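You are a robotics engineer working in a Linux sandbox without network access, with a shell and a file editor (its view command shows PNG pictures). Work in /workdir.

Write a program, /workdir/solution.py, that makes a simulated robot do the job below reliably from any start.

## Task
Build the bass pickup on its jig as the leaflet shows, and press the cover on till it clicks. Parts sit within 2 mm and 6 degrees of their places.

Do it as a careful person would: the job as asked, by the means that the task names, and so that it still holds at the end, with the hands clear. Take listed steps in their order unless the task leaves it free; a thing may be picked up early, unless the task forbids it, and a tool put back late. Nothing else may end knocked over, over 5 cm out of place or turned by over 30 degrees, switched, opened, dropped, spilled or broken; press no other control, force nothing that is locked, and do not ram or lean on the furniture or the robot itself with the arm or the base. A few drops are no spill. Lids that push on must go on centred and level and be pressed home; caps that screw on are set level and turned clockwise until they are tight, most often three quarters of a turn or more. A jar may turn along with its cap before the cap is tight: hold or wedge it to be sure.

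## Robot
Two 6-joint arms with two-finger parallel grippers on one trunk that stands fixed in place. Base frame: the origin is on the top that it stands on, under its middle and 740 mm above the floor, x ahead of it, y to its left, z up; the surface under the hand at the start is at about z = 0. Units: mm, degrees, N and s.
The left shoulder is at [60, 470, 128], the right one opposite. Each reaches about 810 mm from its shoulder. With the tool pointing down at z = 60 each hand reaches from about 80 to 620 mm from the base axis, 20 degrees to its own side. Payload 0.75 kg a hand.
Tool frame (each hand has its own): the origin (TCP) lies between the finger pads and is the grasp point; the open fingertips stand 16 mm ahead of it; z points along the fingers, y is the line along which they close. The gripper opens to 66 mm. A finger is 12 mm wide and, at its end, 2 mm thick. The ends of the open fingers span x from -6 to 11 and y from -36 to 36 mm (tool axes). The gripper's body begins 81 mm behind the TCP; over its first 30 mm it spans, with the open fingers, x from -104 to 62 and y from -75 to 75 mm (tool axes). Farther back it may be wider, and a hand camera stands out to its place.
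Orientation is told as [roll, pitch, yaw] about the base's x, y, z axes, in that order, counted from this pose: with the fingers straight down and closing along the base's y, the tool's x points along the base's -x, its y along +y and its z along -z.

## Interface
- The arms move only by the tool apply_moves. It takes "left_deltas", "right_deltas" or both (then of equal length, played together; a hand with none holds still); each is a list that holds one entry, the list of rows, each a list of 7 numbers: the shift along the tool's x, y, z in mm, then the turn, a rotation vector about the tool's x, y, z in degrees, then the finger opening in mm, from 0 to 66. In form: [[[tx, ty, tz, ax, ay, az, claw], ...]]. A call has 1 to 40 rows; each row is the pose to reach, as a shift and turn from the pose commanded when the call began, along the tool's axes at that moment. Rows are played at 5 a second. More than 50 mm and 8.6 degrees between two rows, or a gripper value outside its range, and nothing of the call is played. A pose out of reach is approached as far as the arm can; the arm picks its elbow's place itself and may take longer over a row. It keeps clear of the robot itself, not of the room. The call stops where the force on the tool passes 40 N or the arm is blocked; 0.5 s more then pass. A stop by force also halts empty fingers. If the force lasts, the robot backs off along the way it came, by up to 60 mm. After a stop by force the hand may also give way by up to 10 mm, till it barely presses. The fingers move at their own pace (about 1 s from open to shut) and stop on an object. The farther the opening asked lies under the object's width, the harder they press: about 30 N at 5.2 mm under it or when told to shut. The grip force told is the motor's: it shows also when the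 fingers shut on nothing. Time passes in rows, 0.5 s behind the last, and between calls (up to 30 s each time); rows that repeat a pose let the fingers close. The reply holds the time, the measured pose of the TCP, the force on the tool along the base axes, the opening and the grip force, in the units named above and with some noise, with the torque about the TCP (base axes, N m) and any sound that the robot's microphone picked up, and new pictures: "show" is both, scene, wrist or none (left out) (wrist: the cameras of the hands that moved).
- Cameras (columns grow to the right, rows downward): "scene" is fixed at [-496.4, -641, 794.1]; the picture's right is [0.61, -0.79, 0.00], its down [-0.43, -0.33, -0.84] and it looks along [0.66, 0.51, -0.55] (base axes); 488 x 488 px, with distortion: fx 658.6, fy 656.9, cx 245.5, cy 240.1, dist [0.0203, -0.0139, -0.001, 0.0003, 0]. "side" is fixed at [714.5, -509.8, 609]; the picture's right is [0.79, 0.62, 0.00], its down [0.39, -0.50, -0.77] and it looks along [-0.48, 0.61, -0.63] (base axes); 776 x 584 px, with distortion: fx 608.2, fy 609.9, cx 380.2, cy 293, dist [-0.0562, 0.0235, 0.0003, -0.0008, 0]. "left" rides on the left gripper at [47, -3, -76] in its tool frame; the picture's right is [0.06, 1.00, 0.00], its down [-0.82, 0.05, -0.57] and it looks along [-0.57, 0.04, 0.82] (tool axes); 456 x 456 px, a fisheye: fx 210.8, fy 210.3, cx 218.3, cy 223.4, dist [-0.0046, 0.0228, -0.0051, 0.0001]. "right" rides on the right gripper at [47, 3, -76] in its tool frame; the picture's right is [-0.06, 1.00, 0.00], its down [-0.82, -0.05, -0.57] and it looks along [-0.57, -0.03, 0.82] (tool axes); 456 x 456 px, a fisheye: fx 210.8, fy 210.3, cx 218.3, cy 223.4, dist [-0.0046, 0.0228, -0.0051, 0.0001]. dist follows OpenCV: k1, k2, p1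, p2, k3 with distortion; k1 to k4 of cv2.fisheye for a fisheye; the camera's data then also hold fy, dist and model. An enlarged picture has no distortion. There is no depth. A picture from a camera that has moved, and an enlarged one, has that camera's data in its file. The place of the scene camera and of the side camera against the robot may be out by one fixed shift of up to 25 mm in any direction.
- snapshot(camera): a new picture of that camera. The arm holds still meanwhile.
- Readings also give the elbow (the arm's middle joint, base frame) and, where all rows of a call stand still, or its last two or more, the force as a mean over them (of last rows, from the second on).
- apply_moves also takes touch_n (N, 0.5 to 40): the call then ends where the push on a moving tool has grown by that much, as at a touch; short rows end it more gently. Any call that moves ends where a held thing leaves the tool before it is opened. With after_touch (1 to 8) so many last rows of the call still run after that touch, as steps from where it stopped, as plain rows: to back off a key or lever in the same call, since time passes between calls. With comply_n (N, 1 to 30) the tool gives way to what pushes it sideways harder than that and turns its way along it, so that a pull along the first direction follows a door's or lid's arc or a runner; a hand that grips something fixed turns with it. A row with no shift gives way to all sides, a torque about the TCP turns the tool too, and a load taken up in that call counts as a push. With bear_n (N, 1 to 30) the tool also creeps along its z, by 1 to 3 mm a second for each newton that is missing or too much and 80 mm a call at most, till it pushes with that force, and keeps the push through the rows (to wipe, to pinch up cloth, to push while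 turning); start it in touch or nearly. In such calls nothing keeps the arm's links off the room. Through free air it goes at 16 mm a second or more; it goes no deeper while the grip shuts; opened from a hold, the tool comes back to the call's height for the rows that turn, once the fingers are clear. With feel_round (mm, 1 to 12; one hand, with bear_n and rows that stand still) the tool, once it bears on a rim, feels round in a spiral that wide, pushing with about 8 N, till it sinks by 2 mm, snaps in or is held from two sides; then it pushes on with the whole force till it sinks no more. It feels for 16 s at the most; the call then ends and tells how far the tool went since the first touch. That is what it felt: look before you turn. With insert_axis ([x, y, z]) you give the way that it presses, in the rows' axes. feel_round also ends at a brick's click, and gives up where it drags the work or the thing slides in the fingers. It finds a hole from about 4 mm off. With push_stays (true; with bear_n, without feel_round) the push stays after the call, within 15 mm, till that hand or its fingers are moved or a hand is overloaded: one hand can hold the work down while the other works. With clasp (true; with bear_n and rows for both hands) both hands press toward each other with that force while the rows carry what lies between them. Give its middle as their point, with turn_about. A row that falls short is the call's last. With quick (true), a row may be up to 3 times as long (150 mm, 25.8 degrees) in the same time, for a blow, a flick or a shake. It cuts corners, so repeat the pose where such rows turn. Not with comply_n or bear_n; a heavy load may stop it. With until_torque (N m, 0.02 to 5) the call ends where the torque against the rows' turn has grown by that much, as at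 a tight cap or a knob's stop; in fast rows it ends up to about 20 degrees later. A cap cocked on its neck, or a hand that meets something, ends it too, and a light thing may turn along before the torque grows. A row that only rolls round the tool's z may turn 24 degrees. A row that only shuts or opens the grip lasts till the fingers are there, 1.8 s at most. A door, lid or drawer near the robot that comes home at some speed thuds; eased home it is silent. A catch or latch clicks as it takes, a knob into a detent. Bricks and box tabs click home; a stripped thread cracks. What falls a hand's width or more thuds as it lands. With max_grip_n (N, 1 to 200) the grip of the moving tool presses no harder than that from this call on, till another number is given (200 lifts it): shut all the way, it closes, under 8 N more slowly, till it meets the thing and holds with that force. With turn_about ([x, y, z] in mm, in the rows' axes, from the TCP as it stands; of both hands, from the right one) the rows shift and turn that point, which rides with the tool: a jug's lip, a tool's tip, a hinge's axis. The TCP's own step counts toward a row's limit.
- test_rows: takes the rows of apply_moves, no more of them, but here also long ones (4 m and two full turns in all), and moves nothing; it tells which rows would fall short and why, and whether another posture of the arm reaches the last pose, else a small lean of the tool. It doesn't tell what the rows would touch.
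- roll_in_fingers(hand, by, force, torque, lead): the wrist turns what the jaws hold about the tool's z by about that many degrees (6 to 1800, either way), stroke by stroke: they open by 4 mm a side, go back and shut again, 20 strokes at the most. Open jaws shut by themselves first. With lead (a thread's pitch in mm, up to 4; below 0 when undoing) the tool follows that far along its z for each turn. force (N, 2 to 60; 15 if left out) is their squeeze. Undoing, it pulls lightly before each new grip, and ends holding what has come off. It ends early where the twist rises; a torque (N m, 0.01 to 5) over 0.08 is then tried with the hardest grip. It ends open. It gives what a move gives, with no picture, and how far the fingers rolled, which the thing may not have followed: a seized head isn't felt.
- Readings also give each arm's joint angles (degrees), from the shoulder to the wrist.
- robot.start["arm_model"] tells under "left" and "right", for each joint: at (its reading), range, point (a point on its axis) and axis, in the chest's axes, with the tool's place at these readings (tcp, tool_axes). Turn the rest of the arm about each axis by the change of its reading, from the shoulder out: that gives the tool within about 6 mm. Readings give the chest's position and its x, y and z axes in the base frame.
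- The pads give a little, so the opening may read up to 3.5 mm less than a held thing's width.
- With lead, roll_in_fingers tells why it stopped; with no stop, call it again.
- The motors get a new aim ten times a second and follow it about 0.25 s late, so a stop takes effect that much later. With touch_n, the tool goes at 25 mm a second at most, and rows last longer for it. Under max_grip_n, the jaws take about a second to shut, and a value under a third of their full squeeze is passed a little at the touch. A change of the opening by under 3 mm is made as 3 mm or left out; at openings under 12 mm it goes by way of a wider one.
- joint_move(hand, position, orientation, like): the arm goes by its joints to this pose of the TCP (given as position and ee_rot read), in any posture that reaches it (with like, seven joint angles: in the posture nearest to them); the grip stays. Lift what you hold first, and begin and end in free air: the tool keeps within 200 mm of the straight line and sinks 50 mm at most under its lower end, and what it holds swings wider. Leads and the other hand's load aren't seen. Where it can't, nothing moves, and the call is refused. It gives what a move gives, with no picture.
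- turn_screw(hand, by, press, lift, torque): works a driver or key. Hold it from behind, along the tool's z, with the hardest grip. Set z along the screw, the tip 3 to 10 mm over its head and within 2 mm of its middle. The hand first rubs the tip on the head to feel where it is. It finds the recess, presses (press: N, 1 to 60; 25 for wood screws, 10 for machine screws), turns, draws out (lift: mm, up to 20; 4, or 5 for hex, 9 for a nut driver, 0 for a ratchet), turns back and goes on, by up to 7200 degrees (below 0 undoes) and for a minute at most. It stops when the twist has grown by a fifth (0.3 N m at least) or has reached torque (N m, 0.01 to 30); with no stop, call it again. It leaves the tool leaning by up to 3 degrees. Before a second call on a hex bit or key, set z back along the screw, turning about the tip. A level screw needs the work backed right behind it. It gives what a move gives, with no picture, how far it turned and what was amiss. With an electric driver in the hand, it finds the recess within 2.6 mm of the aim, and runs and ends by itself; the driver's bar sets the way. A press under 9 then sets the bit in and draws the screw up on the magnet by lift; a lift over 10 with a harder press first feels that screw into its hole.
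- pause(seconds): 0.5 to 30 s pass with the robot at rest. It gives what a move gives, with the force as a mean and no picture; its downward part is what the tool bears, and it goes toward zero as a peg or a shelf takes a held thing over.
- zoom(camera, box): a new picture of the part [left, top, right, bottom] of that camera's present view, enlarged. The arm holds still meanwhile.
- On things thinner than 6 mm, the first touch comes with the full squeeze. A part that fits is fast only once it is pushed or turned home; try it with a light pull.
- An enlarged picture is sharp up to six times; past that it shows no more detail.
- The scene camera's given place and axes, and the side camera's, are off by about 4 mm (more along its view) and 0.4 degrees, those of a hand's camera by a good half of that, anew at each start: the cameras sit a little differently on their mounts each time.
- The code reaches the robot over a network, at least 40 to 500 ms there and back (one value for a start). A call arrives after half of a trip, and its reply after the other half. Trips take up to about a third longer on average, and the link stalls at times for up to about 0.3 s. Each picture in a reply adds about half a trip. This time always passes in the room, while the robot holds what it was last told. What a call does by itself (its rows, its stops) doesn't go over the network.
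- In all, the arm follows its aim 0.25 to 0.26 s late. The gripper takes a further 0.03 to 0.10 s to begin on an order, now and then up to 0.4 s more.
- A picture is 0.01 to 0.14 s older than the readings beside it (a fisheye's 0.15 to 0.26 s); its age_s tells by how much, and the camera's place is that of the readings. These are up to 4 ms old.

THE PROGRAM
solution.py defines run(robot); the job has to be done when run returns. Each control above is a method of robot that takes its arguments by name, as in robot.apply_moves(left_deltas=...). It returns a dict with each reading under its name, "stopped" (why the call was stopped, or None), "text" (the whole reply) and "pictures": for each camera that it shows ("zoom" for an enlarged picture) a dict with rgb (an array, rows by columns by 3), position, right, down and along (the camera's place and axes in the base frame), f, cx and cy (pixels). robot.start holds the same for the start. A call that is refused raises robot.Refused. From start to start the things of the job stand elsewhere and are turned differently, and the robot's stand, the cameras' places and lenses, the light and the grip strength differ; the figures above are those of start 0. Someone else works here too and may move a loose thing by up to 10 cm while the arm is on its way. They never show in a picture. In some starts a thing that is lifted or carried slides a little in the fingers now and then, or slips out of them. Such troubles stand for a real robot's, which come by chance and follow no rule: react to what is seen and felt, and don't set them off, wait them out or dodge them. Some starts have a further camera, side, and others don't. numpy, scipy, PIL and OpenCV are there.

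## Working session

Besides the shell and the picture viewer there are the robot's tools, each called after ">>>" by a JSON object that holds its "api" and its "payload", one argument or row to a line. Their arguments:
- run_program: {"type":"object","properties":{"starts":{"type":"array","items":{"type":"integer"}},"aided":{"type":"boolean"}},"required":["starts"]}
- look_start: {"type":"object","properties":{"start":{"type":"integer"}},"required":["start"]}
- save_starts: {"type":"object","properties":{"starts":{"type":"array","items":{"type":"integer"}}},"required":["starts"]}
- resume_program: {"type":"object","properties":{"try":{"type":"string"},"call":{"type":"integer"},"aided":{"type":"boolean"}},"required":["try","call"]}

Start 0 reads:
t: 0.0
left_position: [349.6, 44.4, 213.2]
left_ee_rot: [1.1, 0.8, -0.5]
left_force: [0.1, -1.1, 1.1]
left_torque: [-0.03, -0.01, 0.02]
left_gripper_width: 65.9
left_grasp_force: 0.0
left_joint angles: [55.8, 38.2, 0.0, 35.2, 0.1, 108.0, 55.3]
left_elbow: [191.0, 278.2, 327.1]
right_position: [284.1, -211.0, 291.1]
right_ee_rot: [-0.8, 0.7, 0.3]
right_force: [0.2, -0.1, 0.7]
right_torque: [0.02, 0.02, -0.03]
right_gripper_width: 65.9
right_grasp_force: 0.1
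right_joint angles: [49.1, -1.3, 0.0, 79.5, 0.0, 102.9, 48.8]
right_elbow: [94.0, -430.1, 429.0]
chest position: [-0.2, 0.1, 128.0]
chest axes: [[1.0, -0.0002, 0.0], [0.0002, 1.0, 0.0], [0.0, 0.0, 1.0]]
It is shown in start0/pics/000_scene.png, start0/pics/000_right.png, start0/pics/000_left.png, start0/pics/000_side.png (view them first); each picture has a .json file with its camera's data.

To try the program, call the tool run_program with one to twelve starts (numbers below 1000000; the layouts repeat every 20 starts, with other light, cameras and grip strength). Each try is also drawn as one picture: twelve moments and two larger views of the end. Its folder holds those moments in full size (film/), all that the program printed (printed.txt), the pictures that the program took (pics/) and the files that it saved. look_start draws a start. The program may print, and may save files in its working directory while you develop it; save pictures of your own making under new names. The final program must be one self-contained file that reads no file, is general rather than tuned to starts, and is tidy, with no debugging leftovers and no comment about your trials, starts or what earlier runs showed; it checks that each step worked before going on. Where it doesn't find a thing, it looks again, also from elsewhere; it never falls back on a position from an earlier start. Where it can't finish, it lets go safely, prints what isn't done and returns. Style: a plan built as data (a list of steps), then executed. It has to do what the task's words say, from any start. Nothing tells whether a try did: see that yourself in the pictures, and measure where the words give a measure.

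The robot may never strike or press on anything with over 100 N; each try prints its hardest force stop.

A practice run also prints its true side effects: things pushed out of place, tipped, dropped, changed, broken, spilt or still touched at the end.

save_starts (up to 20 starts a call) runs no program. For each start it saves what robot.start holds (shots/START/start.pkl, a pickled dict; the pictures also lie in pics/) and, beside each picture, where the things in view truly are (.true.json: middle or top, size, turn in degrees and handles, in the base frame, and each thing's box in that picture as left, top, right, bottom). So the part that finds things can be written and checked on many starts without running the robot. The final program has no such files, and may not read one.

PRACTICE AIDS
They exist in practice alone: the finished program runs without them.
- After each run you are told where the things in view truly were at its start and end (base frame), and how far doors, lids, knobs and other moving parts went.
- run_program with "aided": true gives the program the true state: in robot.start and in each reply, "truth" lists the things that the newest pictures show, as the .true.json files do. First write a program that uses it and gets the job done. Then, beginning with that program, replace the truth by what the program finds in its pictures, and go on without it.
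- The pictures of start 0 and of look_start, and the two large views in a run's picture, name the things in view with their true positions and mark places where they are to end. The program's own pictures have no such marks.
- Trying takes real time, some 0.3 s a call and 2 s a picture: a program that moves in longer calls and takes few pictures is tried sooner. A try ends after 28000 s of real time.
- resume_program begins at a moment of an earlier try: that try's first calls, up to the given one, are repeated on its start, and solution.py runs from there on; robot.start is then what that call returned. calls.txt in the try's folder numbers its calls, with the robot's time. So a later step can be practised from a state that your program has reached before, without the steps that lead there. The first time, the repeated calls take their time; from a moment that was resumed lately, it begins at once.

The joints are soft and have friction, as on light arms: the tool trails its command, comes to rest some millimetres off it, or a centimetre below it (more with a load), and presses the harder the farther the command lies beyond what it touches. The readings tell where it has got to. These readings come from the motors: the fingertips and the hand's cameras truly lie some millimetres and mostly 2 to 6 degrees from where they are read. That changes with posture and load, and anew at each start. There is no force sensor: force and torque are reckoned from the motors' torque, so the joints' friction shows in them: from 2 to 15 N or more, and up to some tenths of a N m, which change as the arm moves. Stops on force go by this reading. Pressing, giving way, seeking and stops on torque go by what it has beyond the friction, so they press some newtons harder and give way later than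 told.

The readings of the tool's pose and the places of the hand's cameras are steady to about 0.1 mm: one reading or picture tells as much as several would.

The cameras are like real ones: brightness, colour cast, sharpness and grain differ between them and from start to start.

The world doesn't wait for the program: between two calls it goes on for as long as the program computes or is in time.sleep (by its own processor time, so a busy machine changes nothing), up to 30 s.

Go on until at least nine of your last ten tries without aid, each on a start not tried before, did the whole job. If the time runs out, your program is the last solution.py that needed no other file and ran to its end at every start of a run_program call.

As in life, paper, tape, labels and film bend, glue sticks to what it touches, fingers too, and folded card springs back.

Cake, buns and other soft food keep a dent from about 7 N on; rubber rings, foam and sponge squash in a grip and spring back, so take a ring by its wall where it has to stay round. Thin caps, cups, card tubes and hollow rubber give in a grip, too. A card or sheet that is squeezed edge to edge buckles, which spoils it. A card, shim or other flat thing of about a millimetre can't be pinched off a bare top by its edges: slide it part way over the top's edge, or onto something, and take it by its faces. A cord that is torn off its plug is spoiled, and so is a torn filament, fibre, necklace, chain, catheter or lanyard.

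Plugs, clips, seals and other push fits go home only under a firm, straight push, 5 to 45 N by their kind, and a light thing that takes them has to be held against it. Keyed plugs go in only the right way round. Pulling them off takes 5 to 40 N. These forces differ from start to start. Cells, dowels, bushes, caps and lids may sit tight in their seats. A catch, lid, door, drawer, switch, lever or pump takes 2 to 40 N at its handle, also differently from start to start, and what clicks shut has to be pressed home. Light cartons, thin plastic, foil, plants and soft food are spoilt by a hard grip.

```bash
cd /workdir; ls -laR . | head -50; for f in start0/pics/*.json; do echo $f; cat $f; echo; done; nproc; free -g; python3 -V
```

```text
.:
total 16
drwxr-xr-x  4 agent agent 4096 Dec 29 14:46 .
drwxr-xr-x 22 root  root  4096 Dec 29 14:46 ..
drwxr-xr-x  2 agent agent 4096 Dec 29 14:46 pics
drwxr-xr-x  3 agent agent 4096 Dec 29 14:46 start0

./pics:
total 8
drwxr-xr-x 2 agent agent 4096 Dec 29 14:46 .
drwxr-xr-x 4 agent agent 4096 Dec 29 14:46 ..

./start0:
total 12
drwxr-xr-x 3 agent agent 4096 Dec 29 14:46 .
drwxr-xr-x 4 agent agent 4096 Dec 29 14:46 ..
drwxr-xr-x 2 agent agent 4096 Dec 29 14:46 pics

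./start0/pics:
total 1676
drwxr-xr-x 2 agent agent   4096 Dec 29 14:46 .
drwxr-xr-x 3 agent agent   4096 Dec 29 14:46 ..
-rw-r--r-- 1 agent agent    271 Jan  1  1970 000_left.json
-rw-r--r-- 1 agent agent 319929 Jan  1  1970 000_left.png
-rw-r--r-- 1 agent agent    274 Jan  1  1970 000_right.json
-rw-r--r-- 1 agent agent 298611 Jan  1  1970 000_right.png
-rw-r--r-- 1 agent agent    274 Jan  1  1970 000_scene.json
-rw-r--r-- 1 agent agent 399524 Jan  1  1970 000_scene.png
-rw-r--r-- 1 agent agent    274 Jan  1  1970 000_side.json
-rw-r--r-- 1 agent agent 666199 Jan  1  1970 000_side.png
start0/pics/000_left.json
{"position": [303.1, 41.4, 289.7], "right": [-0.0513, 0.9985, 0.0196], "down": [0.8247, 0.0313, 0.5647], "along": [0.5632, 0.0452, -0.8251], "f": 210.8, "cx": 218.3, "cy": 223.4, "fy": 210.3, "dist": [-0.0046, 0.0228, -0.0051, 0.0001], "model": "fisheye", "age_s": 0.224}
start0/pics/000_right.json
{"position": [238.5, -206.9, 366.5], "right": [0.0549, 0.9984, -0.0158], "down": [0.8235, -0.0364, 0.5663], "along": [0.5647, -0.0441, -0.8241], "f": 210.8, "cx": 218.3, "cy": 223.4, "fy": 210.3, "dist": [-0.0046, 0.0228, -0.0051, 0.0001], "model": "fisheye", "age_s": 0.21}
start0/pics/000_scene.json
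{"position": [-496.4, -641.0, 794.1], "right": [0.6083, -0.7937, 0.0], "down": [-0.4341, -0.3327, -0.8372], "along": [0.6645, 0.5092, -0.547], "f": 658.6, "cx": 245.5, "cy": 240.1, "fy": 656.9, "dist": [0.0203, -0.0139, -0.001, 0.0003, 0], "model": "radial", "age_s": 0.038}
start0/pics/000_side.json
{"position": [714.5, -509.8, 609.0], "right": [0.7857, 0.6185, 0.0], "down": [0.3926, -0.4988, -0.7727], "along": [-0.4779, 0.6071, -0.6348], "f": 608.2, "cx": 380.2, "cy": 293.0, "fy": 609.9, "dist": [-0.0562, 0.0235, 0.0003, -0.0008, 0], "model": "radial", "age_s": 0.021}
2
               total        used        free      shared  buff/cache   available
Mem:               3           0           3           0           0           3
Swap:              0           0           0
Python 3.13.15
```

View /workdir/start0/pics/000_scene.png

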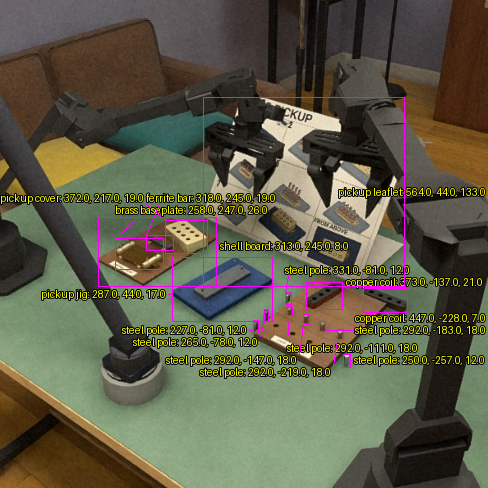

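View /workdir/start0/pics/000_side.png

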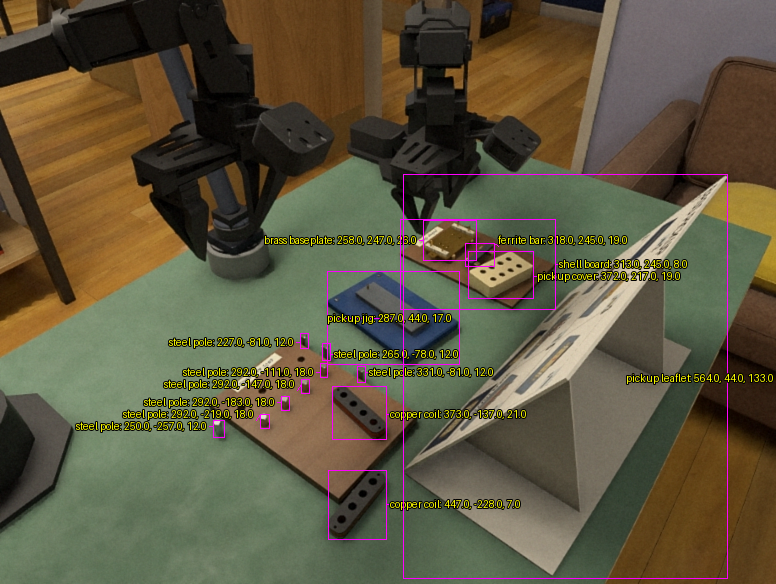

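View /workdir/start0/pics/000_left.png

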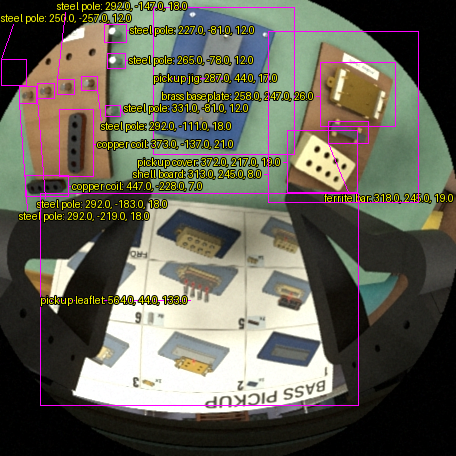

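View /workdir/start0/pics/000_right.png

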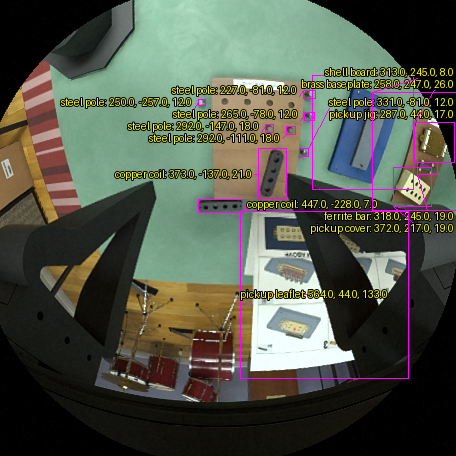

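>>> {"api": "save_starts", "payload": {
  "starts": [0,1,2,3,4,5,6,7,8,9,10,11,12,13,14,15,16,17,18,19]
}}

```text
shots/0: start.pkl, pics/000_scene.true.json, pics/000_right.true.json, pics/000_left.true.json, pics/000_side.true.json
shots/1: start.pkl, pics/000_scene.true.json, pics/000_right.true.json, pics/000_left.true.json, pics/000_side.true.json
shots/2: start.pkl, pics/000_scene.true.json, pics/000_right.true.json, pics/000_left.true.json, pics/000_side.true.json
shots/3: start.pkl, pics/000_scene.true.json, pics/000_right.true.json, pics/000_left.true.json, pics/000_side.true.json
shots/4: start.pkl, pics/000_scene.true.json, pics/000_right.true.json, pics/000_left.true.json, pics/000_side.true.json
shots/5: start.pkl, pics/000_scene.true.json, pics/000_right.true.json, pics/000_left.true.json, pics/000_side.true.json
shots/6: start.pkl, pics/000_scene.true.json, pics/000_right.true.json, pics/000_left.true.json, pics/000_side.true.json
shots/7: start.pkl, pics/000_scene.true.json, pics/000_right.true.json, pics/000_left.true.json, pics/000_side.true.json
shots/8: start.pkl, pics/000_scene.true.json, pics/000_right.true.json, pics/000_left.true.json, pics/000_side.true.json
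shots/9: start.pkl, pics/000_scene.true.json, pics/000_right.true.json, pics/000_left.true.json, pics/000_side.true.json
shots/10: start.pkl, pics/000_scene.true.json, pics/000_right.true.json, pics/000_left.true.json, pics/000_side.true.json
shots/11: start.pkl, pics/000_scene.true.json, pics/000_right.true.json, pics/000_left.true.json, pics/000_side.true.json
shots/12: start.pkl, pics/000_scene.true.json, pics/000_right.true.json, pics/000_left.true.json, pics/000_side.true.json
shots/13: start.pkl, pics/000_scene.true.json, pics/000_right.true.json, pics/000_left.true.json, pics/000_side.true.json
shots/14: start.pkl, pics/000_scene.true.json, pics/000_right.true.json, pics/000_left.true.json, pics/000_side.true.json
shots/15: start.pkl, pics/000_scene.true.json, pics/000_right.true.json, pics/000_left.true.json, pics/000_side.true.json
shots/16: start.pkl, pics/000_scene.true.json, pics/000_right.true.json, pics/000_left.true.json, pics/000_side.true.json
shots/17: start.pkl, pics/000_scene.true.json, pics/000_right.true.json, pics/000_left.true.json, pics/000_side.true.json
shots/18: start.pkl, pics/000_scene.true.json, pics/000_right.true.json, pics/000_left.true.json, pics/000_side.true.json
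shots/19: start.pkl, pics/000_scene.true.json, pics/000_right.true.json, pics/000_left.true.json, pics/000_side.true.json
```

```bash
cd /workdir; ls -R shots/0; cat shots/0/pics/000_side.true.json; python3 -c "
import pickle
d=pickle.load(open('shots/0/start.pkl','rb'))
for k,v in d.items():
    if k=='pictures':
        for c,p in v.items(): print(c,{a:(b if a!='rgb' else b.shape) for a,b in p.items()})
    else: print(k,v)
"; pip list 2>/dev/null
```

```text
shots/0:
pics
start.pkl

shots/0/pics:
000_left.json
000_left.png
000_left.true.json
000_right.json
000_right.png
000_right.true.json
000_scene.json
000_scene.png
000_scene.true.json
000_side.json
000_side.png
000_side.true.json
{"time_s": 0.0, "things": [{"name": "pickup jig", "centre": [287.0, 44.0, 17.0], "size": [170.0, 110.0, 34.0], "yaw": 171.0, "tilt": 0, "foot_top_z": [0.0, 34.0], "box": [327, 271, 459, 364]}, {"name": "brass baseplate", "centre": [258.0, 247.0, 26.0], "size": [114.0, 51.0, 20.0], "yaw": -92.0, "tilt": 0, "foot_top_z": [16.0, 36.0], "box": [423, 220, 476, 260]}, {"name": "ferrite bar", "centre": [318.0, 245.0, 19.0], "size": [68.0, 12.0, 6.0], "yaw": -92.0, "tilt": 0, "foot_top_z": [16.0, 22.0], "box": [465, 243, 494, 266]}, {"name": "copper coil", "centre": [373.0, -137.0, 21.0], "size": [87.0, 22.0, 13.0], "yaw": 169.0, "tilt": 0, "foot_top_z": [14.0, 27.0], "box": [332, 386, 386, 439]}, {"name": "copper coil", "centre": [447.0, -228.0, 7.0], "size": [87.0, 22.0, 13.0], "yaw": 93.0, "tilt": 0, "foot_top_z": [0.0, 13.0], "box": [328, 470, 386, 539]}, {"name": "steel pole", "centre": [265.0, -78.0, 12.0], "size": [10.0, 10.0, 23.0], "yaw": -70.0, "tilt": 0, "foot_top_z": [0.0, 23.0], "box": [322, 343, 330, 360]}, {"name": "steel pole", "centre": [331.0, -81.0, 12.0], "size": [10.0, 10.0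, 23.0], "yaw": 27.0, "tilt": 0, "foot_top_z": [0.0, 23.0], "box": [357, 366, 365, 382]}, {"name": "steel pole", "centre": [227.0, -81.0, 12.0], "size": [10.0, 10.0, 23.0], "yaw": 100.0, "tilt": 0, "foot_top_z": [0.0, 23.0], "box": [300, 333, 308, 348]}, {"name": "steel pole", "centre": [250.0, -257.0, 12.0], "size": [10.0, 10.0, 23.0], "yaw": -74.0, "tilt": 0, "foot_top_z": [0.0, 23.0], "box": [213, 420, 224, 437]}, {"name": "steel pole", "centre": [292.0, -111.0, 18.0], "size": [10.0, 10.0, 23.0], "yaw": -90.0, "tilt": 0, "foot_top_z": [6.0, 29.0], "box": [320, 363, 327, 377]}, {"name": "steel pole", "centre": [292.0, -147.0, 18.0], "size": [10.0, 10.0, 23.0], "yaw": -90.0, "tilt": 0, "foot_top_z": [6.0, 29.0], "box": [301, 379, 309, 393]}, {"name": "steel pole", "centre": [292.0, -183.0, 18.0], "size": [10.0, 10.0, 23.0], "yaw": -90.0, "tilt": 0, "foot_top_z": [6.0, 29.0], "box": [281, 396, 289, 410]}, {"name": "steel pole", "centre": [292.0, -219.0, 18.0], "size": [10.0, 10.0, 23.0], "yaw": -90.0, "tilt": 0, "foot_top_z": [6.0, 29.0], "box": [260, 414, 269, 428]}, {"name": "pickup cover", "centre": [372.0, 217.0, 19.0], "size": [94.0, 51.0, 22.0], "yaw": -106.0, "tilt": 0, "foot_top_z": [8.0, 30.0], "box": [468, 251, 533, 298]}, {"name": "pickup leaflet", "centre": [564.0, 44.0, 133.0], "size": [420.0, 193.0, 265.0], "yaw": -92.0, "tilt": 0, "foot_top_z": [0.0, 265.0], "box": [403, 174, 727, 578]}, {"name": "shell board", "centre": [313.0, 245.0, 8.0], "size": [140.0, 220.0, 16.0], "yaw": -92.0, "tilt": 0, "foot_top_z": [0.0, 16.0], "box": [400, 219, 555, 309]}]}stopped None
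text t: 0.0
left_position: [349.6, 44.4, 213.2]
left_ee_rot: [1.1, 0.8, -0.5]
left_force: [0.1, -1.1, 1.1]
left_torque: [-0.03, -0.01, 0.02]
left_gripper_width: 65.9
left_grasp_force: 0.0
left_joint angles: [55.8, 38.2, 0.0, 35.2, 0.1, 108.0, 55.3]
left_elbow: [191.0, 278.2, 327.1]
right_position: [284.1, -211.0, 291.1]
right_ee_rot: [-0.8, 0.7, 0.3]
right_force: [0.2, -0.1, 0.7]
right_torque: [0.02, 0.02, -0.03]
right_gripper_width: 65.9
right_grasp_force: 0.1
right_joint angles: [49.1, -1.3, 0.0, 79.5, 0.0, 102.9, 48.8]
right_elbow: [94.0, -430.1, 429.0]
chest position: [-0.2, 0.1, 128.0]
chest axes: [[1.0, -0.0002, 0.0], [0.0002, 1.0, 0.0], [0.0, 0.0, 1.0]]
t 0.0
left_position [349.6, 44.4, 213.2]
left_ee_rot [1.1, 0.8, -0.5]
left_force [0.1, -1.1, 1.1]
left_torque [-0.03, -0.01, 0.02]
left_gripper_width 65.9
left_grasp_force 0.0
left_joint angles [55.8, 38.2, 0.0, 35.2, 0.1, 108.0, 55.3]
left_elbow [191.0, 278.2, 327.1]
right_position [284.1, -211.0, 291.1]
right_ee_rot [-0.8, 0.7, 0.3]
right_force [0.2, -0.1, 0.7]
right_torque [0.02, 0.02, -0.03]
right_gripper_width 65.9
right_grasp_force 0.1
right_joint angles [49.1, -1.3, 0.0, 79.5, 0.0, 102.9, 48.8]
right_elbow [94.0, -430.1, 429.0]
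chest position [-0.2, 0.1, 128.0]
chest axes [[1.0, -0.0002, 0.0], [0.0002, 1.0, 0.0], [0.0, 0.0, 1.0]]
scene {'position': array([-496.4, -641. ,  794.1]), 'right': array([ 0.6083, -0.7937,  0.    ]), 'down': array([-0.4341, -0.3327, -0.8372]), 'along': array([ 0.6645,  0.5092, -0.547 ]), 'f': 658.6, 'cx': 245.5, 'cy': 240.1, 'fy': 656.9, 'dist': array([ 0.0203, -0.0139, -0.001 ,  0.0003,  0.    ]), 'model': 'radial', 'age_s': 0.038, 'rgb': (488, 488, 3)}
right {'position': array([ 238.5, -206.9,  366.5]), 'right': array([ 0.0549,  0.9984, -0.0158]), 'down': array([ 0.8235, -0.0364,  0.5663]), 'along': array([ 0.5647, -0.0441, -0.8241]), 'f': 210.8, 'cx': 218.3, 'cy': 223.4, 'fy': 210.3, 'dist': array([-0.0046,  0.0228, -0.0051,  0.0001]), 'model': 'fisheye', 'age_s': 0.21, 'rgb': (456, 456, 3)}
left {'position': array([303.1,  41.4, 289.7]), 'right': array([-0.0513,  0.9985,  0.0196]), 'down': array([0.8247, 0.0313, 0.5647]), 'along': array([ 0.5632,  0.0452, -0.8251]), 'f': 210.8, 'cx': 218.3, 'cy': 223.4, 'fy': 210.3, 'dist': array([-0.0046,  0.0228, -0.0051,  0.0001]), 'model': 'fisheye', 'age_s': 0.224, 'rgb': (456, 456, 3)}
side {'position': array([ 714.5, -509.8,  609. ]), 'right': array([0.7857, 0.6185, 0.    ]), 'down': array([ 0.3926, -0.4988, -0.7727]), 'along': array([-0.4779,  0.6071, -0.6348]), 'f': 608.2, 'cx': 380.2, 'cy': 293.0, 'fy': 609.9, 'dist': array([-0.0562,  0.0235,  0.0003, -0.0008,  0.    ]), 'model': 'radial', 'age_s': 0.021, 'rgb': (584, 776, 3)}
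arm_model {'left': {'at': [55.76, 38.18, 0.0, 35.22, 0.06, 108.03, 55.28], 'range': [[-175.0, 175.0], [-104.0, 70.0], [0.0, 0.0], [2.0, 178.0], [-175.0, 175.0], [-105.0, 126.0], [-175.0, 175.0]], 'point': [[60.0, 470.0, -48.0], [60.0, 470.0, 0.0], [60.0, 470.0, 0.0], [190.7, 278.0, 199.1], [298.5, 119.6, 256.2], [352.4, 40.3, 284.8], [350.9, 42.4, 180.1]], 'axis': [[0.0, 0.0, -1.0], [0.8267, 0.5626, 0.0], [0.0, 0.0, 0.0], [0.8267, 0.5626, 0.0], [-0.5392, 0.7922, -0.2857], [0.8269, 0.5624, -0.0011], [0.0149, -0.02, 0.9997]], 'slides': [False, False, False, False, False, False, False], 'tcp': [349.5, 44.3, 85.1], 'tool_axes': [[-0.9999, 0.0078, 0.0143], [0.0081, 0.9998, 0.0199], [-0.0141, 0.02, -0.9997]]}, 'right': {'at': [49.15, -1.3, 0.0, 79.5, 0.03, 102.9, 48.81], 'range': [[-175.0, 175.0], [-104.0, 70.0], [0.0, 0.0], [2.0, 178.0], [-175.0, 175.0], [-105.0, 126.0], [-175.0, 175.0]], 'point': [[60.0, -470.0, -48.0], [60.0, -470.0, 0.0], [60.0, -470.0, 0.0], [94.5, -430.1, 301.3], [222.5, -282.0, 342.2], [286.6, -208.0, 362.7], [285.2, -209.5, 257.9]], 'axis': [[0.0, 0.0, 1.0], [-0.7564, 0.6541, 0.0], [0.0, 0.0, 0.0], [-0.7564, 0.6541, 0.0], [0.6403, 0.7404, 0.2045], [-0.7565, 0.654, 0.0006], [-0.013, -0.0141, -0.9998]], 'slides': [False, False, False, False, False, False, False], 'tcp': [284.1, -210.8, 163.0], 'tool_axes': [[-0.9999, -0.0052, 0.0122], [-0.0054, 0.9999, -0.0141], [-0.0122, -0.0141, -0.9998]]}}
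```

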